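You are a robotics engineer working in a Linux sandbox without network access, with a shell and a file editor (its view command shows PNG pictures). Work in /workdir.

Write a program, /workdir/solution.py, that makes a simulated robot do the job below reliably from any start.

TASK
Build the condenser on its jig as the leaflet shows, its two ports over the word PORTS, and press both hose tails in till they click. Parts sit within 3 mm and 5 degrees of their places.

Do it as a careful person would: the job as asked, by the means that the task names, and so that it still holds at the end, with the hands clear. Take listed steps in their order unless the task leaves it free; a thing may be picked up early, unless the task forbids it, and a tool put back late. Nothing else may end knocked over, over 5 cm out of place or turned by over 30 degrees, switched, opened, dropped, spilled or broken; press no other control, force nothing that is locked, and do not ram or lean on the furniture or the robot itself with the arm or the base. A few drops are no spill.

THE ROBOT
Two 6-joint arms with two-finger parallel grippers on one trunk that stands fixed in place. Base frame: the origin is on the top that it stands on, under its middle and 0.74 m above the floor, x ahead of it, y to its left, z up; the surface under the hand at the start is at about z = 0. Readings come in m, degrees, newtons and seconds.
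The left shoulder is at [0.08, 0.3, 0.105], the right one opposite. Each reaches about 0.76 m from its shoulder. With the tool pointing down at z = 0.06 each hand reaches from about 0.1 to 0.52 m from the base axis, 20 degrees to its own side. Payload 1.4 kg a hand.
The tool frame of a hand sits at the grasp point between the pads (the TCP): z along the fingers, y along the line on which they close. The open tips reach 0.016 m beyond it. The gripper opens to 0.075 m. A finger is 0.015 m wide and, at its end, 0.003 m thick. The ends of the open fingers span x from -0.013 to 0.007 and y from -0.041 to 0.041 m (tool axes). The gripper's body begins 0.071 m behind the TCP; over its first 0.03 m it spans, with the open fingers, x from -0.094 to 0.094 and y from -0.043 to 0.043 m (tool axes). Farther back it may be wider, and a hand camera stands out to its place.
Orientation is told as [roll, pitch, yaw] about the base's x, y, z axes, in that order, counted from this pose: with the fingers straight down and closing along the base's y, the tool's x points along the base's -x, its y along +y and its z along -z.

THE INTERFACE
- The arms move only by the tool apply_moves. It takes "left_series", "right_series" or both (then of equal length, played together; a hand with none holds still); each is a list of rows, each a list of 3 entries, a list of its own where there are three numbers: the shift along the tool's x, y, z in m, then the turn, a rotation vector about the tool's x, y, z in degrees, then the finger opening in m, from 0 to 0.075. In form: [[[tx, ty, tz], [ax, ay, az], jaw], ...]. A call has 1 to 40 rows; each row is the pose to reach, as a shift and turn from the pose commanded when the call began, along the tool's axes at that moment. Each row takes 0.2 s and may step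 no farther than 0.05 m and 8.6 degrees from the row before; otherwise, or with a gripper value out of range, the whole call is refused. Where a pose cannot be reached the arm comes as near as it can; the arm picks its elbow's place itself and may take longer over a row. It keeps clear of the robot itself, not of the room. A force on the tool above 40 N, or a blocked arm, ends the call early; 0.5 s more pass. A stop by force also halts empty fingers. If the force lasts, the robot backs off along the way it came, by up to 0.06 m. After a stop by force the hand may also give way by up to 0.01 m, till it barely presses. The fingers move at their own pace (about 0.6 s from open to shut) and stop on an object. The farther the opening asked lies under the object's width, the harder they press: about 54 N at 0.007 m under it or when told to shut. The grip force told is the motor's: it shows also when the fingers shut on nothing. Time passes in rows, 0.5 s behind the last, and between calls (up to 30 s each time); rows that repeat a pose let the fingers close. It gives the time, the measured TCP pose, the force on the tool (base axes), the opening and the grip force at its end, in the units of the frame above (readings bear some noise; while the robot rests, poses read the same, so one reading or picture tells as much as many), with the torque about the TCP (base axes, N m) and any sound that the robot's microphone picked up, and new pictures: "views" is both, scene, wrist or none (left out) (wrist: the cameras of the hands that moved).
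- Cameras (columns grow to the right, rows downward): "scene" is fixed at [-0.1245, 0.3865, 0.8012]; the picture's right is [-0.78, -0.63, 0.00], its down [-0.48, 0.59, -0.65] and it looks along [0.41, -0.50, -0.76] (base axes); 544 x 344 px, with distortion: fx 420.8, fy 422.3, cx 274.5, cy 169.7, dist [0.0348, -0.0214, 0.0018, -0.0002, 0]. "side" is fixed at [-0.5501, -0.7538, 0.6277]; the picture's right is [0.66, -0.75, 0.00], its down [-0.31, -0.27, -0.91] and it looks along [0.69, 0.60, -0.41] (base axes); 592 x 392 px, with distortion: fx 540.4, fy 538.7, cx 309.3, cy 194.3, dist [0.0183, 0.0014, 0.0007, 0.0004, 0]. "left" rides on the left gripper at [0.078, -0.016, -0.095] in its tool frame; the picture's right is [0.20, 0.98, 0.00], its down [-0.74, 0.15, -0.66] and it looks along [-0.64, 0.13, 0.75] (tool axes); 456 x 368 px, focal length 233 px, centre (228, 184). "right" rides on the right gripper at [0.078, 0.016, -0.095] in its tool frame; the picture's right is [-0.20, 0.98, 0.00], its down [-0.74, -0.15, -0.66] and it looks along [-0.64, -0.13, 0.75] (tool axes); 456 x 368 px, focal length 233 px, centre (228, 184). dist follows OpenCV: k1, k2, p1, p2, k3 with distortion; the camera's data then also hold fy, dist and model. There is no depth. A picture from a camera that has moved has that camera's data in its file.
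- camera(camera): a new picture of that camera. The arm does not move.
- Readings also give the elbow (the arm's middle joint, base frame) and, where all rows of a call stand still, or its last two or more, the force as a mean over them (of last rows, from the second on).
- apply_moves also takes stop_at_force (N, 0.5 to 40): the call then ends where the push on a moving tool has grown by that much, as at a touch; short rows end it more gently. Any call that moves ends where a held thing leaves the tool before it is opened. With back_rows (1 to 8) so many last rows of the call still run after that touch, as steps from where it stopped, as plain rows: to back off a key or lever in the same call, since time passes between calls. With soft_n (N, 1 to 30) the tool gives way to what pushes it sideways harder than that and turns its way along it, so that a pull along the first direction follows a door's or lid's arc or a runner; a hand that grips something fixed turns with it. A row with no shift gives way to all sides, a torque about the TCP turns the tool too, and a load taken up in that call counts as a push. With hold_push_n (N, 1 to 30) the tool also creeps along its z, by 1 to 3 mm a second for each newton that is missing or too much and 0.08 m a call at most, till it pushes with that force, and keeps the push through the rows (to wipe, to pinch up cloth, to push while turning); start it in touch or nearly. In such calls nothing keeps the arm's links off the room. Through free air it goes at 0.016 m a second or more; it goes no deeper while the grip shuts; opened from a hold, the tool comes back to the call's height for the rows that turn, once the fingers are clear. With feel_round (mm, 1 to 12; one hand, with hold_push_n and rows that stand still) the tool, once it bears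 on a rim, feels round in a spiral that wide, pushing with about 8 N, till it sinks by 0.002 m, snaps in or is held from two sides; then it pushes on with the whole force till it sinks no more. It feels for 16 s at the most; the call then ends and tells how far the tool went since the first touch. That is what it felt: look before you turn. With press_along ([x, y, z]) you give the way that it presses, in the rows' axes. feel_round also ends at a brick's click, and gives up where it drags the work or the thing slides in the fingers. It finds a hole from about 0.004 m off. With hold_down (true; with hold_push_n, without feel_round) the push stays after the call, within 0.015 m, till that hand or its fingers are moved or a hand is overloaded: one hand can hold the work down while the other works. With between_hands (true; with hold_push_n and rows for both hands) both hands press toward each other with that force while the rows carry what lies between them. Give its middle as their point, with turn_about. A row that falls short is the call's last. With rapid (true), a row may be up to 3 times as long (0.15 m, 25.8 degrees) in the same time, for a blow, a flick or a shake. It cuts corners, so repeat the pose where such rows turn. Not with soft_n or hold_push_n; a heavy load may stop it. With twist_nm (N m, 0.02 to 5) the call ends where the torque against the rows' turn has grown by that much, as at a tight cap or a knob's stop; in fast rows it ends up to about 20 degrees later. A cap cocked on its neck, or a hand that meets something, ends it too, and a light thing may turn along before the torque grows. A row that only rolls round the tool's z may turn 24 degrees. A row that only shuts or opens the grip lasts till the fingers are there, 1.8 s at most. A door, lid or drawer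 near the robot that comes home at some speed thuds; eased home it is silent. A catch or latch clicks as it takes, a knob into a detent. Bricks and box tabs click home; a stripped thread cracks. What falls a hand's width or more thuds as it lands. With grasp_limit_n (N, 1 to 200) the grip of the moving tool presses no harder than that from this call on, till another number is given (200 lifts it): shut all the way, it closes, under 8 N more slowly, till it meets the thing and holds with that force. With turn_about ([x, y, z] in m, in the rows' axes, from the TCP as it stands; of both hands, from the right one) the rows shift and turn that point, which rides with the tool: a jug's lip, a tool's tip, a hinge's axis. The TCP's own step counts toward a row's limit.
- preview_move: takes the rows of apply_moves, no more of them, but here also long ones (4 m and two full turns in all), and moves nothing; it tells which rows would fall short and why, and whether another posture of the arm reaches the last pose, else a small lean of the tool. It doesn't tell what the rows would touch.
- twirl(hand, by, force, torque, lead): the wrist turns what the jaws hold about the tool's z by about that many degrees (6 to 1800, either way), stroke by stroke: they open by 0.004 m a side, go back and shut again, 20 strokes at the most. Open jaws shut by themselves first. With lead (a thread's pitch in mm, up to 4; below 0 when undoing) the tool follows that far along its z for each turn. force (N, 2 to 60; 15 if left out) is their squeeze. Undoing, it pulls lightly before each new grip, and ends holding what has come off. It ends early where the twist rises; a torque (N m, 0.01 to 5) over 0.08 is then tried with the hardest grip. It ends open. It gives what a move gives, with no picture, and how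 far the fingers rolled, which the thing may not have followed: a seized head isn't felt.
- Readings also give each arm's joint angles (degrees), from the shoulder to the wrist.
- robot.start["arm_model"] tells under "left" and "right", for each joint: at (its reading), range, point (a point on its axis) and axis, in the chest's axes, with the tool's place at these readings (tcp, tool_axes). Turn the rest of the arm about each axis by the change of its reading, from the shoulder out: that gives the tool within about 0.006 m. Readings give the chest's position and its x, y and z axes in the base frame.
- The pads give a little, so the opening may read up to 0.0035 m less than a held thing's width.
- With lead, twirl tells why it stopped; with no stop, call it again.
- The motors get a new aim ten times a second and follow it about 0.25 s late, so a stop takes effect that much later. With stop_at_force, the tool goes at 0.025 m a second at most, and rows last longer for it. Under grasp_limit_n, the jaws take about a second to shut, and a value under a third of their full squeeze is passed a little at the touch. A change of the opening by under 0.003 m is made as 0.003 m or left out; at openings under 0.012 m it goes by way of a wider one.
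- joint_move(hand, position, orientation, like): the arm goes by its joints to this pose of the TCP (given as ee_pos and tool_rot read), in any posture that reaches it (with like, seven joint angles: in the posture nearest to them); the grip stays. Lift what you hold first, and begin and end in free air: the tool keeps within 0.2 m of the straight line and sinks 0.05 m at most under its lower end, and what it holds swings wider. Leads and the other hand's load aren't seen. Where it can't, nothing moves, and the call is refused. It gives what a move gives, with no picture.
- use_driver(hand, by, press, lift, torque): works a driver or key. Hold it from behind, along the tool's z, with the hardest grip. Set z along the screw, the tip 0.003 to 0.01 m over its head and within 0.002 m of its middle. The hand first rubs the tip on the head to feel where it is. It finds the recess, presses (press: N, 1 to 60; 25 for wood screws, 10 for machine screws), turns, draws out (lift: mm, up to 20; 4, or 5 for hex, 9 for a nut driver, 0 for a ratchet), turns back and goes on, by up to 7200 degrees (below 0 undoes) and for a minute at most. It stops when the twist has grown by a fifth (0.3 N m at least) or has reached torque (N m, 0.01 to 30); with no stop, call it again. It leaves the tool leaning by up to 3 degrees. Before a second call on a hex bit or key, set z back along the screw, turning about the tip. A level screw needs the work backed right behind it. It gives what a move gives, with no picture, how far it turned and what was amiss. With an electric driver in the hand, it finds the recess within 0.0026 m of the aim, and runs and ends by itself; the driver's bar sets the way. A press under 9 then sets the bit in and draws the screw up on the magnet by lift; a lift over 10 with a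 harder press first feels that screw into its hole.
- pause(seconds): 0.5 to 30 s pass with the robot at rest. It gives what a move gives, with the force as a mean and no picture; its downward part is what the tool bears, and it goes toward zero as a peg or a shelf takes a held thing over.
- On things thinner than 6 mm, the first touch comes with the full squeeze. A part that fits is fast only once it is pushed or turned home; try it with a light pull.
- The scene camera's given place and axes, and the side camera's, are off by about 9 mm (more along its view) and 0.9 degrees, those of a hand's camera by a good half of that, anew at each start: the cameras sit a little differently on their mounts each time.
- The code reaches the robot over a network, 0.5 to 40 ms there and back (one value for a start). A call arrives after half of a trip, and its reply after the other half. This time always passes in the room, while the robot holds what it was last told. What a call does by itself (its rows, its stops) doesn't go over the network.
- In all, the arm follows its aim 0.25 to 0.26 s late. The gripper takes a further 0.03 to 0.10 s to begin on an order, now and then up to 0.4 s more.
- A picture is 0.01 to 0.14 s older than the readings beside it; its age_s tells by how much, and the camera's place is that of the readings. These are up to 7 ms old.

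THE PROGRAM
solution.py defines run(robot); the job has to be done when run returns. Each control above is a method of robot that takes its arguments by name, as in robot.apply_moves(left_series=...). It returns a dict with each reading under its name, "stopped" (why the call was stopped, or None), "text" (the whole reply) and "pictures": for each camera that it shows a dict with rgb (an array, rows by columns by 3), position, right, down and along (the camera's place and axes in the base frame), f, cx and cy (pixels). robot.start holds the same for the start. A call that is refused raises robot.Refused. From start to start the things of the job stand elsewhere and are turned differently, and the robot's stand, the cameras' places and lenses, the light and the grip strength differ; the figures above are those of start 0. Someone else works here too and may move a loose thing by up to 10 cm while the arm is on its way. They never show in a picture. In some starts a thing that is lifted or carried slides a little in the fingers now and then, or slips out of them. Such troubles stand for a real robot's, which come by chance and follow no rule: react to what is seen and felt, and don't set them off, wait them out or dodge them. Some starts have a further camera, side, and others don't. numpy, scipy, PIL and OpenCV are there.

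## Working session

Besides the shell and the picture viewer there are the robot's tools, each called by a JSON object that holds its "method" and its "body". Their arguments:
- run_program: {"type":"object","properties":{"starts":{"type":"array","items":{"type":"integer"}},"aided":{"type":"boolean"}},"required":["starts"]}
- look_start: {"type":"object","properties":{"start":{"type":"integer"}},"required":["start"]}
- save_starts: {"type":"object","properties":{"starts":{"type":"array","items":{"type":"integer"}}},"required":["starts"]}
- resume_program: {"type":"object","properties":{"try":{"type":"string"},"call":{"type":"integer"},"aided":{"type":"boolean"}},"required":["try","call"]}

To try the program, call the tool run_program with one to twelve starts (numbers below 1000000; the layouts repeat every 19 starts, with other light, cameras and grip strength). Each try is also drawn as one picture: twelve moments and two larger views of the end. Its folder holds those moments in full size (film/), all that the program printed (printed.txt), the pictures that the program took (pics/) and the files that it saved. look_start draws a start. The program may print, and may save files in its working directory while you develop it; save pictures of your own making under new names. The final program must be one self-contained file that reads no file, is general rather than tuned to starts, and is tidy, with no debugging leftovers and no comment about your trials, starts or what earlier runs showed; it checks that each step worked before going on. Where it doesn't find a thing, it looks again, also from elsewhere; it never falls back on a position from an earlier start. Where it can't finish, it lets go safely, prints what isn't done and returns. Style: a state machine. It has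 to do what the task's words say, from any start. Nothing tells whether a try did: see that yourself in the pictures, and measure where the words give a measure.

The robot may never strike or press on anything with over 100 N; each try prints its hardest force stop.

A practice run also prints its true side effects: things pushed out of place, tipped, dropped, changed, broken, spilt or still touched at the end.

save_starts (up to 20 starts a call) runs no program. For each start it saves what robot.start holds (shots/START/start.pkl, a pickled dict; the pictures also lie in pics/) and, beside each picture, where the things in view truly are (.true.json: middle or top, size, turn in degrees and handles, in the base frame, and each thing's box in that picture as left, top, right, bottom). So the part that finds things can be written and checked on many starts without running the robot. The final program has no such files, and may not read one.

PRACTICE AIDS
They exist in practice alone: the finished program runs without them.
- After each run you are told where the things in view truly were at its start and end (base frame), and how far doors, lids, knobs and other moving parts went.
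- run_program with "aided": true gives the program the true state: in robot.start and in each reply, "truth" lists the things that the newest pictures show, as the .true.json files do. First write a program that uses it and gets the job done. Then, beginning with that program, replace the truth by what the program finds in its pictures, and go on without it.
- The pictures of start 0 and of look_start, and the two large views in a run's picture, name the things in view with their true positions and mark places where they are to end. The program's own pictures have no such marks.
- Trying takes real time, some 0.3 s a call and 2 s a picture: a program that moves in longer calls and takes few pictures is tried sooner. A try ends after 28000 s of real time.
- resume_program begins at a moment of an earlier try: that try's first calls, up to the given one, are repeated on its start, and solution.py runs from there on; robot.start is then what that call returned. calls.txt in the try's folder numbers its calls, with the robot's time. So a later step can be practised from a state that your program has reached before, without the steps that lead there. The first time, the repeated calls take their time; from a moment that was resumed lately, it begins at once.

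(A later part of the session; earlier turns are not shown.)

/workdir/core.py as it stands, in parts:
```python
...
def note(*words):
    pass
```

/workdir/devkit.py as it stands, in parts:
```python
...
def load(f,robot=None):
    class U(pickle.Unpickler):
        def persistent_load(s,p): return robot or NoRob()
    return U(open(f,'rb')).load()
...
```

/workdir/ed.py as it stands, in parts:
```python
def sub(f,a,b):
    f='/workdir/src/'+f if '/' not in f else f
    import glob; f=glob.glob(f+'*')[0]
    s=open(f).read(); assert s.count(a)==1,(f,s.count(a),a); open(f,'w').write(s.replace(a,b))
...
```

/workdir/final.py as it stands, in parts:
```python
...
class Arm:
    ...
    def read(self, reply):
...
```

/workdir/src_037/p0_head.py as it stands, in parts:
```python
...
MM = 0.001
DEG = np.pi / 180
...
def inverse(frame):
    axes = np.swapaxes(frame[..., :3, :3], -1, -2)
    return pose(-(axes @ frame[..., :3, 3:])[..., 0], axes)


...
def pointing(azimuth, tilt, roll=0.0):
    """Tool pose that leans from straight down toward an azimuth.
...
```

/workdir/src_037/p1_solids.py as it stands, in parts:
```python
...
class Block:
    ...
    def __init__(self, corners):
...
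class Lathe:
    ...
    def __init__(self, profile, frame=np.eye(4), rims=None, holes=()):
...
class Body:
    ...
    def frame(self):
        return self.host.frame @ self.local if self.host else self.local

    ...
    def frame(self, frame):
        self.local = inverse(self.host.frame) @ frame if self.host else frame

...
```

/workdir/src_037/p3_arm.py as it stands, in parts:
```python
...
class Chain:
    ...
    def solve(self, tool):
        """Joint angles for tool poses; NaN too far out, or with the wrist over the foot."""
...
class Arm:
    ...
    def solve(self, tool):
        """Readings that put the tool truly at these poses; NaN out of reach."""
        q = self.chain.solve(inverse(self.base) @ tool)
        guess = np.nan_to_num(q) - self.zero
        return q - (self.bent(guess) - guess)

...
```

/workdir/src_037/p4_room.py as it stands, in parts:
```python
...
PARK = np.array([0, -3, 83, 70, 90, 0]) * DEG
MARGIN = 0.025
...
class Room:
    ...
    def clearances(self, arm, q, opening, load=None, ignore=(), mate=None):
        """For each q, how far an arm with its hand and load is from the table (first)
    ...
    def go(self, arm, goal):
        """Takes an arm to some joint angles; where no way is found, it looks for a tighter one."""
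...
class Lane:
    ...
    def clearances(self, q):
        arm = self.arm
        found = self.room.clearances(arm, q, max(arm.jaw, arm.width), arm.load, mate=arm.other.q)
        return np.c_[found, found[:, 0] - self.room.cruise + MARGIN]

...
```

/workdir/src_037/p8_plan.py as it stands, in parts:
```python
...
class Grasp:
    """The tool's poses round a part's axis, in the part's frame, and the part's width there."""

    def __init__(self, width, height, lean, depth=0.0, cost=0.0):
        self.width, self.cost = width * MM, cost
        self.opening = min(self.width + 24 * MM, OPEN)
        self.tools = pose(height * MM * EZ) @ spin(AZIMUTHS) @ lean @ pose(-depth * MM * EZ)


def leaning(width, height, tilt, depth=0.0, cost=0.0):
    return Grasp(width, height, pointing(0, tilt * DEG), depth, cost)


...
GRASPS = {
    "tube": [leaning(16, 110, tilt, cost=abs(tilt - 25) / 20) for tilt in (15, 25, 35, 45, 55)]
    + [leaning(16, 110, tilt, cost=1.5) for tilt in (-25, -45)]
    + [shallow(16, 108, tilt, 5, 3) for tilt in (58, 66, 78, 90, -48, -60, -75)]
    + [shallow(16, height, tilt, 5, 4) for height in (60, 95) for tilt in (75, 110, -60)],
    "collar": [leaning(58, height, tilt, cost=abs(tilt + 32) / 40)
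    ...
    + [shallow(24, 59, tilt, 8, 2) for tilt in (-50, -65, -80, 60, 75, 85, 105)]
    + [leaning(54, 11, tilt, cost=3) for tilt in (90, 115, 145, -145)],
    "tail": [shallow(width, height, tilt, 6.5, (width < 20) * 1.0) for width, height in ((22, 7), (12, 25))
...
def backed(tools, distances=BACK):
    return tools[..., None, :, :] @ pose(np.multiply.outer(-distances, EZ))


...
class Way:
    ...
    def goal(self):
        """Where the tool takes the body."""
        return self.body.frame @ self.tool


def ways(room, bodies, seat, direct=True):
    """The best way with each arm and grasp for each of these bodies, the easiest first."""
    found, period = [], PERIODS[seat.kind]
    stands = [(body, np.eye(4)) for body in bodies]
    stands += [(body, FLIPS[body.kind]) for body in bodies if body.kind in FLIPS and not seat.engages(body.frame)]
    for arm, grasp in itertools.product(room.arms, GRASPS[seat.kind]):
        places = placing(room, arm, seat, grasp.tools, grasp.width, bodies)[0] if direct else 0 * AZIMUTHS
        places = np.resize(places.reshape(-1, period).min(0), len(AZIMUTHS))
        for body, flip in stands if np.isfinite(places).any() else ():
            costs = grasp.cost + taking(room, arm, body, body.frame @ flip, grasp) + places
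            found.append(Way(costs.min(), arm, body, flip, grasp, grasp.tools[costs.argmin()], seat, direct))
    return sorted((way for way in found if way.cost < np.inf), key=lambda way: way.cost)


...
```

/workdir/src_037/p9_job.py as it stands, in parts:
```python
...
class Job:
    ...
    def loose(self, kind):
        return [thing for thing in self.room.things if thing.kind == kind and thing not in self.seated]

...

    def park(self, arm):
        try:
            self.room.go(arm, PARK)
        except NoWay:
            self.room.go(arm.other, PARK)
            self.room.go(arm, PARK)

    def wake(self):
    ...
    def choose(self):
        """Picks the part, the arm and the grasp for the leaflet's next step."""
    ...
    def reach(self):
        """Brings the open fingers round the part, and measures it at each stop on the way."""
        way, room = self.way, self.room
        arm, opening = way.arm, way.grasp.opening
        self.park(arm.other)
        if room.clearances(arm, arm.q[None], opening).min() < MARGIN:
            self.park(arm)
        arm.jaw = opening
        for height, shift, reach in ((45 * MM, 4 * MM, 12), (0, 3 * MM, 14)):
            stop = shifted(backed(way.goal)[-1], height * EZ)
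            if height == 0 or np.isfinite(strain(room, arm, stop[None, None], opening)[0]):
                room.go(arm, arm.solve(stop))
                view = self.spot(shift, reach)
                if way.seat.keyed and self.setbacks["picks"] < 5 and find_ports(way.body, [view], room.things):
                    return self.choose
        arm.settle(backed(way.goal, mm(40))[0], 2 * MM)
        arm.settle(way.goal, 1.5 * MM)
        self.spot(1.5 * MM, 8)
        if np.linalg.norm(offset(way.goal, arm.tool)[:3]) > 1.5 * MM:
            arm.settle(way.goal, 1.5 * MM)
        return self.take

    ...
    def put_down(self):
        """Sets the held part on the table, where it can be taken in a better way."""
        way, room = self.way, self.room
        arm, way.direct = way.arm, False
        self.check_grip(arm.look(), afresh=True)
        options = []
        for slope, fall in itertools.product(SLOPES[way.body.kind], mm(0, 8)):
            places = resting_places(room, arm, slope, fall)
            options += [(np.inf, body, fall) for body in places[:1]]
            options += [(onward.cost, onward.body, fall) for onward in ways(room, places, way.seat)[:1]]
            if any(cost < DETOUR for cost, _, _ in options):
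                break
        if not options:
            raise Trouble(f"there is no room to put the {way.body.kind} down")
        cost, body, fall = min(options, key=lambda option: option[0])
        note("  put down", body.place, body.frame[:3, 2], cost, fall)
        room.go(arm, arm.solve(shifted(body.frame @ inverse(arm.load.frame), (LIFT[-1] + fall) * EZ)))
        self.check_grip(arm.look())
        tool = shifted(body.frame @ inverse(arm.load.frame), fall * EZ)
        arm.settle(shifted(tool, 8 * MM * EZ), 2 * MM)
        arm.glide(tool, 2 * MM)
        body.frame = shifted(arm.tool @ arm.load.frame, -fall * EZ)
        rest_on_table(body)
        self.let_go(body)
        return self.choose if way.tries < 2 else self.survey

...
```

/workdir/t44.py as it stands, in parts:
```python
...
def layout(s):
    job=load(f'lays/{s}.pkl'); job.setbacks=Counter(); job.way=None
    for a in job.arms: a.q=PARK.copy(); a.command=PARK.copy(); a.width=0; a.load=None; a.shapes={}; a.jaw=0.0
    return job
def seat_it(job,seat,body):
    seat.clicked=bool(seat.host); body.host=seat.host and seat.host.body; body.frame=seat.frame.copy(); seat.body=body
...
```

```bash
cd /workdir && cat src/p3_arm.py src/p4_room.py
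```

```text
# -------------------------------------------------------------------- arms

JOINTS = [0, 1, 3, 4, 5, 6]
OPEN = 0.075
ROLL_AXIS = np.array([-0.044, 0, 0])      # a point on the wrist's roll axis, tool frame
# A finger's sections: height along the tool, its back edge, its thickness.
FINGER = np.array([(16, -4, 3), (0, -17, 6), (-20, -40, 13), (-35, -61, 20),
                   (-45, -95, 24), (-56, -95, 25)]) * MM
# Masses (kg) of the links beyond the shoulder, and how the joints give (rad per N m).
LINK_MASSES = np.array([1.1, 0.7, 0.45, 0.4, 0.65])
JOINT_GIVE = np.array([0, 0.08, 0.05, 0.16, 0.62, 0.1]) * DEG
BASE_PLAY = 0.14 * DEG
# How far each joint lags behind its command: without load, and per N m.
LAG = np.array([0.33, 0.15, 0.15, 0.35, 0.38, 0.38]) * DEG
LAG_PER_LOAD = 0.1 * DEG
SOFTNESS = np.array([0.85, 0.95, 0.95, 5.2, 5.6, 7.5]) * DEG      # how far a command must lead for 1 N m


def hand_solids(opening):
    """The gripper without its camera, in the tool frame."""
    solids = [Block.box((-0.094, 0.005), (-0.043, 0.043), (-0.082, -0.066))]
    for side, rack in ((1, (-0.04, 0.005)), (-1, (-0.094, -0.048))):
        pad = side * opening / 2
        for sections in zip(FINGER, FINGER[1:]):
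            solids.append(Block([(x, pad + side * y, z) for z, back, thick in sections
                                 for x in (back, 0.005) for y in (0, thick)]))
        solids.append(Block.box((-0.094, 0.005), (pad, pad + side * 0.025), (-0.066, -0.056)))
        solids.append(Block.box(rack, (pad, pad - side * 0.04), (-0.066, -0.056)))
    return solids


class Chain:
    """The ideal joints of one arm, as the start's arm model gives them."""

    def __init__(self, model, chest):
        self.home = np.array(model["at"])[JOINTS] * DEG
        self.limits = np.array(model["range"])[JOINTS] * DEG
        self.points = np.array(model["point"])[JOINTS] + chest
        self.axes = unit(np.array(model["axis"])[JOINTS])
        self.home_tool = pose(model["tcp"] + chest, squared(np.array(model["tool_axes"]).T))
        self.wrist = self.points[5] + self.axes[5] * ((self.points[4] - self.points[5]) @ self.axes[5])

    def links(self, q):
        """How each link has moved from its place at the start: (..., 6, 4, 4)."""
        axes = turn((q - self.home)[..., None] * self.axes)
        moves = pose(self.points - (axes @ self.points[..., None])[..., 0], axes)
        for joint in range(1, 6):
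            moves[..., joint, :, :] = moves[..., joint - 1, :, :] @ moves[..., joint, :, :]
        return moves

    def tool(self, q):
        return self.links(q)[..., 5, :, :] @ self.home_tool

    def hinges(self, q):
        """A point on each joint's axis, and the axis."""
        links = self.links(q)
        return ((links[..., :3, :3] @ self.points[..., None])[..., 0] + links[..., :3, 3],
                (links[..., :3, :3] @ self.axes[..., None])[..., 0])

    def solve(self, tool):
        """Joint angles for tool poses; NaN too far out, or with the wrist over the foot."""
        upright, pitch, _, _, yaw, roll = self.axes
        foot, shoulder, elbow, knuckle = self.points[:4]
        move = tool @ inverse(self.home_tool)
        wrist = carry(move, self.wrist)
        swing = angle_about(upright, self.wrist - foot, wrist - foot)
        unswing = turn(-np.multiply.outer(swing, upright))
        axes = unswing @ move[..., :3, :3]
        wrist = foot + (unswing @ (wrist - foot)[..., None])[..., 0]
        lever = pitch @ np.cross(yaw, roll)
        side = np.arcsin(np.clip(axes @ roll @ pitch / lever, -1, 1)) - np.arctan(pitch @ roll / lever)
        sideways = turn(np.multiply.outer(side, yaw))
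        dip = angle_about(pitch, sideways @ roll, axes @ roll)
        dipped = turn(np.multiply.outer(dip, pitch))
        twist = angle_about(roll, yaw, np.swapaxes(dipped @ sideways, -1, -2) @ axes @ yaw)
        reach = wrist - dipped @ (self.wrist - knuckle) - shoulder
        upper, fore = elbow - shoulder, knuckle - elbow
        cosine = (np.sum(reach ** 2, -1) - upper @ upper - fore @ fore) / (
            2 * np.linalg.norm(upper) * np.linalg.norm(fore))
        fold = np.arccos(np.clip(cosine, -1, 1)) - angle_about(pitch, upper, fore)
        lift = angle_about(pitch, upper + turn(np.multiply.outer(fold, pitch)) @ fore, reach)
        q = wrap(self.home + np.stack([swing, lift, fold, dip - lift - fold, side, twist], -1))
        steady = np.hypot(*np.moveaxis(wrist - foot, -1, 0)[:2]) > 0.045
        return np.where(((np.abs(cosine) < 1) & steady)[..., None], q, np.nan)

    def outreach(self, q):
        """How far the wrist stands out in front of the foot's axis."""
        return carry(self.links(q * (np.arange(6) > 0))[..., 5, :, :], self.wrist)[..., 0] - self.points[0, 0]

    def slack(self, q):
        """Distance to the nearest joint limit."""
        return np.nan_to_num(np.minimum(q - self.limits[:, 0], self.limits[:, 1] - q).min(-1), nan=-1)

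    def weight(self, q):
        """Torque of the arm's own weight on each joint."""
        points, axes = self.hinges(q)
        hand = carry(self.tool(q), np.array([-0.035, 0, -0.09]))
        centres = np.stack([points[..., 1:3, :].mean(-2), points[..., 2:4, :].mean(-2),
                            points[..., 4, :], points[..., 5, :], hand], -2)
        moments = np.cross(centres[..., None, :, :] - points[..., None, :], -9.81 * EZ)
        borne = LINK_MASSES * (np.arange(1, 6) >= np.arange(6)[:, None])
        return np.sum(np.sum(moments * borne[..., None], -2) * axes, -1)


class Arm:
    """One arm: where it truly is, what room it takes, and how it is driven.

    Joint angles q are always as the motors read them; poses are true ones."""

    def __init__(self, robot, side):
        self.robot, self.side = robot, side
        self.chain = Chain(robot.start["arm_model"][side], np.array(robot.start["chest position"]))
        self.base, self.zero, self.give, self.play = np.eye(4), np.zeros(6), JOINT_GIVE.copy(), 0.0
        self.q, self.clicked = self.chain.home.copy(), False
        self.read(robot.start)
        self.command, self.jaw, self.load = self.q.copy(), OPEN, None
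        self.friction = np.full(6, 0.9)      # the share of its lag that each joint shows
        self.told_mount = inverse(self.chain.tool(self.q)) @ told_pose(robot.start["pictures"][side])
        self.mount = self.told_mount.copy()
        self.shapes, self.other = {}, None

    # Where it is.

    def read(self, reply):
        def told(name):
            return reply[f"{self.side}_{name}"]
        axes = Rotation.from_euler("xyz", told("tool_rot"), degrees=True).as_matrix()
        q = self.chain.solve(pose(told("ee_pos"), axes @ np.diag([-1.0, 1, -1])))
        coarse = np.array(told("joint angles"))[JOINTS] * DEG
        q = q if np.all(np.abs(q - coarse) < 0.5 * DEG) else coarse
        self.play = np.clip(self.play - (q[0] - self.q[0]), -BASE_PLAY, BASE_PLAY)
        self.q, self.width, self.force = q, told("grip_width"), np.array(told("force"))
        self.reply = reply
        self.clicked |= any(sound in reply["text"] for sound in ("snap", "click"))

    def bent(self, q):
        return q + self.zero + self.give * self.chain.weight(q)

    def true_joints(self):
        return self.bent(self.q) + self.play * np.eye(6)[0]

    @property
    def tool(self):
        return self.base @ self.chain.tool(self.true_joints())

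    def solve(self, tool):
        """Readings that put the tool truly at these poses; NaN out of reach."""
        q = self.chain.solve(inverse(self.base) @ tool)
        guess = np.nan_to_num(q) - self.zero
        return q - (self.bent(guess) - guess)

    # What room it takes.

    def shape(self, opening):
        """The hand's solids and points on them, in the tool frame."""
        key = round(opening * 500)
        if key not in self.shapes:
            solids = hand_solids(key / 500)
            lens = self.told_mount
            cube = Block.box((-0.013, 0.013), (-0.013, 0.013), (-0.024, 0.0))
            stalk = np.linspace(ROLL_AXIS - 0.103 * EZ, lens[:3, 3] - 0.01 * lens[:3, 2], 18)
            skin = np.concatenate([solid.filling() for solid in solids]
                                  + [carry(lens, cube.filling()), stalk + 5 * MM * EZ])
            skin = skin[np.unique((skin / (5 * MM)).round(), axis=0, return_index=True)[1]]
            tips = [solid.skin for solid in solids if solid.corners[:, 2].max() > -1 * MM]
            self.shapes[key] = solids, np.concatenate([skin] + tips)
        return self.shapes[key]

    def hand(self):
        return Body("hand", self.shape(self.width)[0], self.tool)

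    def balls(self, q):
        """Centres (..., n, 3) and radii of spheres that cover the arm up to the gripper."""
        q = self.bent(q)
        points, axes = self.chain.hinges(q)
        shoulder, elbow, knuckle, motor = np.moveaxis(points[..., 1:5, :], -2, 0)
        tool = self.chain.tool(q)
        wrist = carry(self.chain.links(q)[..., 5, :, :], self.chain.wrist)
        bend = elbow + 0.05 * np.cross(unit(knuckle - elbow), axes[..., 2, :])
        balls = [(shoulder + k / 4 * (elbow - shoulder), 0.05) for k in range(5)]
        balls += [(bend + k / 5 * (knuckle - bend), 0.045) for k in range(6)]
        balls += [(wrist + 0.065 * unit(motor - wrist), 0.042), (wrist, 0.04)]
        balls += [(carry(tool, ROLL_AXIS + z * EZ), 0.035) for z in (-0.13, -0.1)]
        centres, radii = zip(*balls)
        return carry(self.base, np.stack(centres, -2)), np.array(radii)

    def cloud(self, q, opening, load):
        """Points (..., n, 3) on the hand and its load (a body in the tool frame)."""
        skin = self.shape(opening)[1]
        if load is not None:
            skin = np.concatenate([skin, load.skin()])
        return carry(self.base @ self.chain.tool(self.bent(q)), skin)

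    # How it is driven.

    def rows(self, start, goal, shift, tilt):
        """How many rows a straight way of the joints takes, if none is to shift or turn the tool by more."""
        tools = self.chain.tool(np.linspace(start, goal, 21))
        steps = inverse(tools[:-1]) @ tools[1:]
        return 20 * max(np.linalg.norm(steps[:, :3, 3], axis=1).max() / shift,
                        Rotation.from_matrix(steps[:, :3, :3]).magnitude().max() / tilt)

    def drive(self, waypoints, **options):
        """Commands these joint angles, one a row where a row can step so far; tells whether all were played."""
        way = np.r_[[self.command], waypoints]
        way = np.concatenate([np.linspace(a, b, int(self.rows(a, b, 0.047, 8.2 * DEG)) + 2)[1:]
                              for a, b in zip(way, way[1:])])
        for first in range(0, len(way), 40):
            batch = way[first:first + 40]
            steps = inverse(self.chain.tool(self.command)) @ self.chain.tool(batch)
            turns = Rotation.from_matrix(steps[:, :3, :3]).as_rotvec(degrees=True)
            rows = [[step[:3, 3].tolist(), vector.tolist(), self.jaw] for step, vector in zip(steps, turns)]
            try:
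                self.read(self.robot.apply_moves(**{self.side + "_series": rows}, **options))
            except self.robot.Refused as refusal:
                raise Trouble(f"a move was refused: {refusal}") from None
            stopped = self.reply["stopped"] or "hand out of reach" in self.reply["text"]
            self.command = (self.q if stopped else batch[-1]).copy()
            if self.load and self.width < 5 * MM:
                kind, self.load = self.load.kind, None
                raise Trouble(f"the {kind} has slipped out of the fingers")
            if stopped:
                return False
        return True

    def lag(self):
        return LAG + LAG_PER_LOAD * np.abs(self.chain.weight(self.q))

    def relax(self, move):
        """In free air, each joint's command lies within its lag, and ahead of it after a move."""
        lag = self.friction * self.lag()
        low, high = np.where(move > 3 * DEG, lag, -lag), np.where(move < -3 * DEG, -lag, lag)
        self.command = self.q + np.clip(self.command - self.q, low - 0.25 * DEG, high + 0.25 * DEG)

    def sweep(self, goal):
        """Goes by the joints through free air, easing in and out."""
        self.relax(np.zeros(6))
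        move, rows = goal - self.command, self.rows(self.command, goal, 0.027, 5 * DEG)
        ease = (1 - np.cos(np.linspace(0, np.pi, int(rows) + 3)[1:, None])) / 2
        if not self.drive(self.command + ease * move):
            raise Trouble(f"the {self.side} arm was stopped on its way")
        self.relax(move)

    def follow(self, tools, share=1.0):
        """Takes the tool through poses, one a row; the command leads by a share of the joints' lag.

        Returns how far the joints end up from their goal."""
        way = self.solve(tools)
        if self.chain.slack(way).min() < 0.3 * DEG:
            raise Trouble(f"the {self.side} arm cannot reach")
        lag = share * self.lag()
        lead, command = np.clip(self.command - self.q, -lag, lag), []
        for goal, move in zip(way, np.diff(way, axis=0, prepend=[self.q])):
            lead = lead + np.minimum(np.abs(move) / (0.15 * DEG), 1) * (np.sign(move) * lag - lead)
            command.append(goal + lead)
        low, high = self.chain.limits.T
        if not self.drive(np.clip(command, low + 0.3 * DEG, high - 0.3 * DEG)):
            raise Trouble(f"the {self.side} arm was stopped")
        return self.q + self.play * np.eye(6)[0] - way[-1]

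    def glide(self, tool, pace=0.01):
        """Goes straight to a pose through free air, and learns from its miss how to command the joints."""
        step, move = offset(tool, self.tool), self.solve(tool) - self.q
        rows = int(max(np.linalg.norm(step[:3]) / pace, np.linalg.norm(step[3:]) / (4 * DEG))) + 2
        miss = self.follow(nudged(self.tool, np.linspace(0, 1, rows + 1)[1:, None] * step), self.friction)
        self.command = self.command + 0.4 * np.clip(miss, -1 * DEG, 1 * DEG)
        overshoot = np.clip(miss / self.lag(), -0.5, 0.5) * np.sign(move) * (np.abs(move) > 0.15 * DEG)
        self.friction = np.clip(self.friction - 0.12 * overshoot, 0.5, 1.35)

    def settle(self, tool, near=1.2 * MM):
        """Glides to a pose, and again while it is not near enough."""
        misses = []
        while len(misses) < 7:
            self.glide(tool)
            misses.append(np.linalg.norm(offset(tool, self.tool)[:3]))
            note("    settle", len(misses) - 1, misses[-1] / MM) if misses[-1] > 4 * MM else None
            if misses[-1] < (near if len(misses) < 4 else 3 * MM):
                break
            if len(misses) > 3 and min(misses[-4:]) > 6 * MM:
                raise Trouble(f"the {self.side} hand is held back")

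    def push(self, tool, force, point):
        """Holds a pose and pushes from there with a force that acts at a point."""
        goal = self.solve(tool)
        points, axes = self.chain.hinges(self.bent(goal))
        torques = np.cross(axes @ self.base[:3, :3].T, point - carry(self.base, points)) @ force
        low, high = self.chain.limits.T
        command = np.clip(goal + SOFTNESS * torques, low + 0.3 * DEG, high - 0.3 * DEG)
        rows = int(np.abs(command - self.command).max() / (3 * DEG)) + 2
        self.drive(np.r_[np.linspace(self.command, command, rows)[1:], [command]])

    def grip(self, opening):
        self.jaw = float(np.clip(opening, 0, OPEN))
        self.drive([self.command] * 5)

    def look(self):
        """A picture taken at rest."""
        self.drive([self.command], views="wrist")
        return View(self, self.reply["pictures"][self.side])


def told_pose(picture):
    return pose(picture["position"], squared(np.c_[picture["right"], picture["down"], picture["along"]]))



# -------------------------------------------------------- room and routes

BALL = unit(np.array([p for p in itertools.product((-1, 0, 1), repeat=3) if any(p)], float))
LEVERS = np.array([0.45, 0.45, 0.4, 0.25, 0.2, 0.13])     # m that the hand goes per rad
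PARK = np.array([0, -3, 83, 70, 90, 0]) * DEG
MARGIN = 0.025
CRUISE, HIGH_CRUISE = 0.11, 0.16      # the second while it is not known where things stand
WALLS = Body("walls", [Block.box((0.72, 2), (-2, 2), (-1, 2)), Block.box((-2, 2), (0.53, 2), (-1, 2))])
OWN_MARGIN = 0.014      # what the robot itself keeps between a hand and a foot
LENS_MARGIN = 0.103     # and between a hand's camera and the middle of its foot
FOOT = [Lathe(mm((0, 0), (55, 0), (55, 120), (0, 120))), Block.box(mm(-38, 38), mm(-103, 103), mm(0, 8))]


def travel(a, b):
    return np.linalg.norm((a - b) * LEVERS, axis=-1)


def post(x, y, radius, height):
    return Body("post", [Lathe([(0, 0), (radius, 0), (radius, height), (0, height)])],
                pose((x, y, 0)))


def gaps(bodies, points):
    """For each cloud of points, its distance from each body; rough where that is large."""
    found = np.stack([body.gap(points[:, ::23]).min(1) for body in bodies], 1)
    for k, body in enumerate(bodies):
        near = found[:, k] < 0.07
        if near.any():
            found[near, k] = body.gap(points[near]).min(1)
    return found


def apart(points, centres, radii):
    """Distance of each point from the nearest sphere."""
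    squares = (np.sum(points ** 2, -1)[..., None, :] + np.sum(centres ** 2, -1)[..., None]
               - 2 * centres @ np.swapaxes(points, -1, -2))
    return (np.sqrt(np.maximum(squares, 0)) - radii[:, None]).min(-2)


class Room:
    """What stands about, and ways for the arms between it."""

    def __init__(self, arms):
        self.arms, self.things = arms, []
        self.pole = [post(-0.02, 0, 0.065, 0.05), post(-0.02, 0, 0.035, 0.9)]
        self.cruise = CRUISE      # on their way, the hands stay above this height
        self.chance = np.random.default_rng(0)

    @property
    def feet(self):
        return [Body("foot", FOOT, arm.base @ pose(arm.chain.points[0] * (1, 1, 0))) for arm in self.arms]

    def clearances(self, arm, q, opening, load=None, ignore=(), mate=None):
        """For each q, how far an arm with its hand and load is from the table (first)
        and from each other thing.  The other arm counts where its q is given."""
        cloud = arm.cloud(q, opening, load)
        centres, radii = arm.balls(q)
        bodies = [WALLS] + self.pole + [thing for thing in self.things if thing not in ignore]
        lens = carry(arm.chain.tool(q), arm.told_mount[:3, 3]) - (*arm.chain.points[0, :2], 0.05)
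        found = [cloud[..., 2], (centres[..., 2] - radii)[:, 1:], arm.chain.outreach(q)[:, None] - 0.02,
                 np.linalg.norm(lens, axis=1, keepdims=True) - LENS_MARGIN,
                 apart(cloud[:, ::3], centres[:, :5], radii[:5]) + 0.008,
                 apart(centres[:, 9:], centres[:, :5], radii[:5]) - radii[9:] + 0.008]
        if mate is not None:
            other = arm.other
            its_cloud = other.cloud(mate, other.width, other.load).reshape(-1, 3)
            its_centres, its_radii = other.balls(np.atleast_2d(mate))
            its_balls = its_centres.reshape(-1, 3), np.tile(its_radii, len(its_centres))
            near = [apart(cloud[:, ::3], *its_balls), apart(centres, *its_balls) - radii,
                    apart(its_cloud[::3], centres, radii),
                    cKDTree(its_cloud).query(cloud[:, ::2], distance_upper_bound=0.08)[0]]
            found.append(np.concatenate(near, 1) - 0.015)
        by_arm = [(body.gap(centres) - radii)[:, 1:].min(1) for body in bodies]
        return np.c_[np.stack([gap.min(1) for gap in found], 1), gaps(self.feet, cloud) - OWN_MARGIN,
                     np.minimum(gaps(bodies, cloud), np.transpose(by_arm))]

    def withdraw(self, arm, rise=0.0):
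        """Draws a hand straight out of a tight place, by the way that leaves most room.

        rise is what height counts for, beside room."""
        tool, lengths = arm.tool, np.arange(0, 0.16, 0.008)
        directions = np.r_[BALL[BALL[:, 2] >= 0], tool[:3, :3].T, -tool[:3, :3].T]
        tools = pose(directions[:, None] * lengths[:, None]) @ tool
        q = arm.solve(tools)
        able = np.logical_and.accumulate(arm.chain.slack(q) > 1 * DEG, axis=1)
        able[:, 0] = True
        found = self.clearances(arm, q[able], max(arm.jaw, arm.width), arm.load, mate=arm.other.q)
        room, squeeze = np.zeros(able.shape), np.full(able.shape, np.inf)
        room[able] = np.minimum(found.min(1), MARGIN) + rise * np.minimum(found[:, 0], self.cruise)
        squeeze[able] = np.maximum(np.minimum(found[0], 8 * MM) - found, 0).max(1)
        score = room - 3 * np.maximum.accumulate(squeeze, axis=1) - 0.04 * lengths
        best = np.unravel_index(score.argmax(), score.shape)
        note("  withdraw", directions[best[0]], lengths[best[1]] / MM, room[best] / MM)
        if best[1]:
            arm.glide(tools[best])

    def go(self, arm, goal):
        """Takes an arm to some joint angles; where no way is found, it looks for a tighter one."""
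        if travel(arm.q, goal) < 0.01:
            return
        for care in (1, 0.7, 0.5):
            route = Lane(self, arm, goal, care).route()
            if route is not None:
                note("  route", care, len(route))
                for q in route:
                    arm.sweep(q)
                return
        raise NoWay(f"the {arm.side} arm has no free way")


class Lane:
    """Where an arm may go on its way to a goal.  Near the way's ends it may be as tight as they are."""

    def __init__(self, room, arm, goal, care):
        self.room, self.arm, self.care, self.ends = room, arm, care, np.array([arm.q, goal])
        self.at_ends = self.clearances(self.ends)

    def clearances(self, q):
        arm = self.arm
        found = self.room.clearances(arm, q, max(arm.jaw, arm.width), arm.load, mate=arm.other.q)
        return np.c_[found, found[:, 0] - self.room.cruise + MARGIN]

    def free(self, q):
        eased = self.at_ends - 2 * MM / self.care + 0.15 * self.care ** 2 * travel(q[:, None], self.ends)[..., None]
        return np.all(self.clearances(q) >= np.minimum(eased.min(1), self.care * MARGIN), axis=1)

    def advance(self, starts, goals):
        """How far (0 to 1) the arm gets from each start straight toward its goal."""
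        steps = 0.012 / np.maximum(travel(starts, goals), 1e-6)
        done, going = np.zeros(len(starts)), np.arange(len(starts))
        while len(going):
            shares = np.minimum(done[going, None] + np.outer(steps[going], np.arange(1, 40 // len(going) + 3)), 1)
            q = starts[going, None] + shares[..., None] * (goals - starts)[going, None]
            free = np.logical_and.accumulate(self.free(q.reshape(-1, 6)).reshape(shares.shape), axis=1)
            done[going] = np.maximum(done[going], (shares * free).max(1))
            going = going[free[:, -1] & (shares[:, -1] < 1)]
        return done

    def aims(self, nodes):
        """Joint angles to try: straight out of a way's end at first, then at random."""
        arm, chance = self.arm, self.room.chance
        if len(nodes) == 1:
            tool, steps = arm.base @ arm.chain.tool(arm.bent(nodes[0])), np.outer(mm(30, 60, 100, 150), EZ)
            aims = np.r_[arm.solve(pose(steps) @ tool), arm.solve(tool @ pose(-steps)), [PARK]]
        else:
            aims = np.zeros((0, 6))
        between = self.ends[0] + chance.uniform(size=(8, 1)) * (self.ends[1] - self.ends[0])
        between[:, 1] -= chance.uniform(0, 0.6, len(between))
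        near = np.r_[between, nodes[chance.integers(len(nodes), size=14)], [PARK, PARK]]
        aims = np.r_[aims, near + chance.normal(size=near.shape) * chance.uniform(0.1, 0.45, (len(near), 1))]
        return aims[arm.chain.slack(aims) > 3 * DEG]

    def route(self):
        """Joint angles to go through, from two trees that grow toward each other; or None."""
        if self.advance(self.ends[:1], self.ends[1:])[0] == 1:
            return self.ends[1:]
        trees = [[end[None]] for end in self.ends]      # each branch is a way from its root

        def grow(tree, aims):
            tips = np.array([branch[-1] for branch in tree])
            nearest = travel(aims[:, None], tips).argmin(1)
            shares = self.advance(tips[nearest], aims)
            reached = tips[nearest] + shares[:, None] * (aims - tips[nearest])
            branches = [np.r_[tree[k], [q]] for k, q in zip(nearest, reached)]
            tree += [branch for branch in branches if travel(*branch[-2:]) > 0.02]
            return branches, shares

        for side in (0, 1) * 8:
            branches = grow(trees[side], self.aims(np.array([branch[-1] for branch in trees[side]])))[0]
            if branches:
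                mates, shares = grow(trees[1 - side], np.array([branch[-1] for branch in branches]))
                ways = [np.r_[a, b[-2::-1]][::1 - 2 * side]
                        for a, b, share in zip(branches, mates, shares) if share == 1]
                if ways:
                    return self.shortened(min(ways, key=lambda way: travel(way[1:], way[:-1]).sum()))

    def shortened(self, way):
        legs = [np.linspace(a, b, int(travel(a, b) / 0.1) + 2)[1:] for a, b in zip(way, way[1:])]
        way, route = np.concatenate([way[:1]] + legs), []
        while len(way) > 1:
            reached = self.advance(np.tile(way[0], (len(way) - 1, 1)), way[1:]) == 1
            way = way[1 + np.flatnonzero(reached).max(initial=0):]
            route.append(way[0])
        return route


def vantages(arm, point, distances):
    """Joint angles from which a hand's camera has a point in the open part of its picture."""
    grid = np.meshgrid(np.arange(-180, 180, 15) * DEG, np.arange(5, 90, 10) * DEG,
                       np.arange(-100, 101, 25) * DEG, distances, [-0.45, 0, 0.45])
    azimuth, tilt, roll, distance, aside = (values.ravel() for values in grid)
    sight = pointing(azimuth, tilt, roll + 90 * DEG)
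    eye = sight @ spin(-aside, EY) @ spin(-0.4 + 0.3 * np.abs(aside), EX)
    eye[:, :3, 3] = point - distance[:, None] * sight[:, :3, 2]
    q = arm.solve(eye @ inverse(arm.mount))
    good = arm.chain.slack(q) > 3 * DEG
    return q[good], eye[good]
```

```bash
cd /workdir && cat ed.py && python3 - <<'E'
from ed import *
sub('p9','''    def park(self, arm):
        try:
            self.room.go(arm, PARK)
        except NoWay:
            self.room.go(arm.other, PARK)
            self.room.go(arm, PARK)
''','''    def park(self, arm, goal=PARK):
        try:
            self.room.go(arm, goal)
        except NoWay:
            self.room.go(arm.other, PARK)
            self.room.go(arm, goal)

    def make_room(self, arm, tool):
        """Parks the other arm, swung outward if this one is to work under it."""
        swings = np.sign(arm.other.chain.points[0, 1]) * np.arange(0, 76, 25) * DEG
        q, mate = PARK + np.outer(swings, np.eye(6)[0]), arm.solve(backed(tool))
        found = self.room.clearances(arm.other, q, arm.other.width, mate=mate[np.isfinite(mate).all(1)])
        self.park(arm.other, q[np.argmax(np.minimum(found.min(1), 2 * MARGIN) - 5 * MM * np.abs(swings))])
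''')
sub('p9','''        self.park(arm.other)
        if room.clearances(arm, arm.q[None], opening).min() < MARGIN:''','''        self.make_room(arm, way.goal)
        if room.clearances(arm, arm.q[None], opening).min() < MARGIN:''')
sub('p9','''        note("  put down", body.place, body.frame[:3, 2], cost, fall)
''','''        note("  put down", body.place, body.frame[:3, 2], cost, fall)
        self.make_room(arm, body.frame @ inverse(arm.load.frame))
''')
sub('p8','''    def __init__(self, width, height, lean, depth=0.0, cost=0.0):
        self.width, self.cost = width * MM, cost
''','''    def __init__(self, width, height, lean, depth=0.0, cost=0.0, fits=True):
        self.width, self.cost = width * MM, cost
        self.fits = fits      # whether the fingers leave free what has to go into the seat
''')
sub('p8','''def leaning(width, height, tilt, depth=0.0, cost=0.0):
    return Grasp(width, height, pointing(0, tilt * DEG), depth, cost)
''','''def leaning(width, height, tilt, depth=0.0, cost=0.0, fits=True):
    return Grasp(width, height, pointing(0, tilt * DEG), depth, cost, fits)
''')
sub('p8','''[leaning(54, 11, tilt, cost=3) for tilt in (90, 115, 145, -145)]''','''[leaning(54, 11, tilt, cost=3, fits=False) for tilt in (90, 115, 145, -145)]''')
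sub('p8','''    for arm, grasp in itertools.product(room.arms, GRASPS[seat.kind]):
''','''    for arm, grasp in itertools.product(room.arms, [grasp for grasp in GRASPS[seat.kind] if grasp.fits or not direct]):
''')
E
python3 build.py; cat t44.py; cat t60.py
```

```text
def sub(f,a,b):
    f='/workdir/src/'+f if '/' not in f else f
    import glob; f=glob.glob(f+'*')[0]
    s=open(f).read(); assert s.count(a)==1,(f,s.count(a),a); open(f,'w').write(s.replace(a,b))
def between(f,a,b,new):
    import glob; f=glob.glob('/workdir/src/'+f+'*')[0]
    s=open(f).read(); assert s.count(a)==1,(f,s.count(a),a); i=s.index(a); j=s.index(b,i+1) if b else len(s); open(f,'w').write(s[:i]+new+s[j:])
unused in move {'step'}
# all 19 layouts: ways for each seat in order, offline
import os; os.environ['OMP_NUM_THREADS']=os.environ['OPENBLAS_NUM_THREADS']='1'
from devkit import *
def layout(s):
    job=load(f'lays/{s}.pkl'); job.setbacks=Counter(); job.way=None
    for a in job.arms: a.q=PARK.copy(); a.command=PARK.copy(); a.width=0; a.load=None; a.shapes={}; a.jaw=0.0
    return job
def seat_it(job,seat,body):
    seat.clicked=bool(seat.host); body.host=seat.host and seat.host.body; body.frame=seat.frame.copy(); seat.body=body
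if __name__=='__main__':
  for s in map(int,sys.argv[1:]):
    job=layout(s); out=[]; t=time.time()
    for seat in job.seats:
        try: job.choose()
        except Trouble as e: out.append(f'[{e}]'); 
        else:
            w=job.way; out.append(f"{seat.kind[:2]}:{w.arm.side[0]}{core.GRASP_NAME(w)}{w.cost:.1f}{'' if w.direct else '*'}".replace(' ',''))
        L=job.loose(seat.kind)
        if L: seat_it(job,seat,job.way.body if job.way.body in L else L[0])
        else: seat.body=part(seat.kind,seat.frame); job.room.things.append(seat.body)
        job.setbacks.clear()
    print(s,' '.join(out),int(time.time()-t),flush=True)
# offline re-study of stored study states
from devkit import *
import glob,os
def adjusted(f):
    c='/tmp/adj_'+f.replace('/','_')
    if not os.path.exists(c):
        job,name,n=load('runs/'+f); adjust(Strays(job.views,0.5)); save((job,name,n),c)
    return load(c)[0]
core.adjust=lambda rig:None
for f in sys.argv[1:]:
    f=f.replace('runs/','')
    core.note=lambda *w:None
    core.adjust=adjust
    job=adjusted(f); core.adjust=lambda rig:None
    core.note=lambda *w: w[0] in('fallen','found','  in seat') and print('  ',*[fmt(x) for x in w][:6])
    print(f,'seated',len(job.seated),flush=True); t=time.time()
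    try: job.study()
    except Trouble as e: print('  TROUBLE',e)
    print('   %.0fs'%(time.time()-t),flush=True)
    print('   ',[(s.kind,s.done,round(s.height(s.body.frame)/MM,1),round(s.twist(s.body.frame)/DEG,1)) for s in job.seats if s.body])
    try:
        core.note=lambda *w: print('  ',*[fmt(x) for x in w]); job.choose()
    except Trouble as e: print('  TROUBLE',e)
```

```bash
cd /workdir && cat > t78.py <<'E'
import os; os.environ['OMP_NUM_THREADS']=os.environ['OPENBLAS_NUM_THREADS']='1'
from t44 import *
for s in map(int,sys.argv[1:]):
    job=layout(s); out=[]
    for a in job.arms:
        if not hasattr(a,'friction'): a.friction=np.full(6,0.9)
    job.park=lambda arm,goal=PARK: out.append(f"{arm.side[0]}{goal[0]/DEG:.0f}")
    for seat in job.seats:
        try: job.choose()
        except Trouble as e: out.append(f'[{e}]')
        else:
            w=job.way; out.append(f"{seat.kind[:2]}({w.goal[0,3]:.2f},{w.goal[1,3]:.2f})"); job.make_room(w.arm,w.goal)
        L=job.loose(seat.kind)
        if L: seat_it(job,seat,job.way.body if job.way.body in L else L[0])
        job.setbacks.clear()
    print(s,' '.join(out),flush=True)
E
(timeout 550 python3 t78.py 1 2 3 4 > /tmp/a.txt 2>&1 &  timeout 550 python3 t78.py 5 6 7 8 > /tmp/b.txt 2>&1; wait); cat /tmp/a.txt /tmp/b.txt
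```

```text
1 tu(0.28,0.02) l0 tu(0.28,0.07) l0 tu(0.29,0.12) l0 tu(0.29,0.17) l0 co(0.47,0.26) r0 ja(0.46,-0.20) l0 ta(0.25,-0.17) l0 ta(0.19,-0.35) l0 co(0.47,0.15) r0 co(0.35,-0.24) l0
2 tu(0.36,0.26) r0 tu(0.40,0.12) l0 tu(0.38,0.16) l0 tu(0.37,0.21) l0 co(0.24,0.02) r0 ja(0.36,-0.26) l0 ta(0.32,-0.33) l0 ta(0.25,-0.22) l0 co(0.20,0.23) l0 co(0.16,-0.24) r-75
3 tu(0.47,-0.01) l0 tu(0.46,0.04) l0 tu(0.44,0.09) l0 tu(0.43,0.13) l0 co(0.18,-0.09) l0 ja(0.41,-0.31) l0 ta(0.31,-0.42) l0 ta(0.22,-0.21) l0 co(0.33,0.17) l0 co(0.57,-0.52) l0
4 tu(0.39,0.26) r0 tu(0.42,0.12) l0 tu(0.41,0.17) l0 tu(0.40,0.21) l0 co(0.45,0.00) l0 ja(0.42,-0.23) l0 ta(0.26,-0.24) l0 ta(0.18,-0.35) l0 co(0.14,-0.19) r-75 co(0.32,-0.45) l0
5 tu(0.42,0.19) r0 tu(0.47,0.05) l0 tu(0.45,0.10) l0 tu(0.43,0.14) l0 co(0.16,0.03) l0 ja(0.38,-0.30) l0 ta(0.25,-0.22) l0 ta(0.26,-0.29) l0 co(0.28,0.15) l0 co(0.18,-0.07) l0
6 tu(0.44,0.04) l0 tu(0.46,0.08) l0 tu(0.49,0.12) l0 tu(0.51,0.16) r0 co(0.23,0.19) l0 ja(0.36,-0.32) l0 ta(0.24,-0.31) l0 ta(0.26,-0.41) l0 co(0.32,-0.01) l0 co(0.24,-0.24) l0
7 tu(0.47,0.20) r0 tu(0.47,0.05) l0 tu(0.47,0.10) l0 tu(0.47,0.15) l0 co(0.25,0.15) l0 ja(0.44,-0.30) l0 ta(0.19,-0.20) l0 ta(0.16,-0.25) l0 co(0.46,0.29) r0 co(0.17,-0.07) l0
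8 tu(0.31,0.22) r0 tu(0.39,0.10) l0 tu(0.37,0.14) l0 tu(0.34,0.18) l0 co(0.19,-0.09) l0 ja(0.36,-0.28) l0 ta(0.19,-0.35) l0 ta(0.23,-0.23) l0 co(0.44,0.00) l0 co(0.45,-0.15) l0
```

```bash
cd /workdir && cp final.py solution.py && rm -rf src_037 && cp -r src src_037 && cp final.py final_037.py && python3 -c "import ast;ast.parse(open('solution.py').read())"
```

```text
(no output)
```

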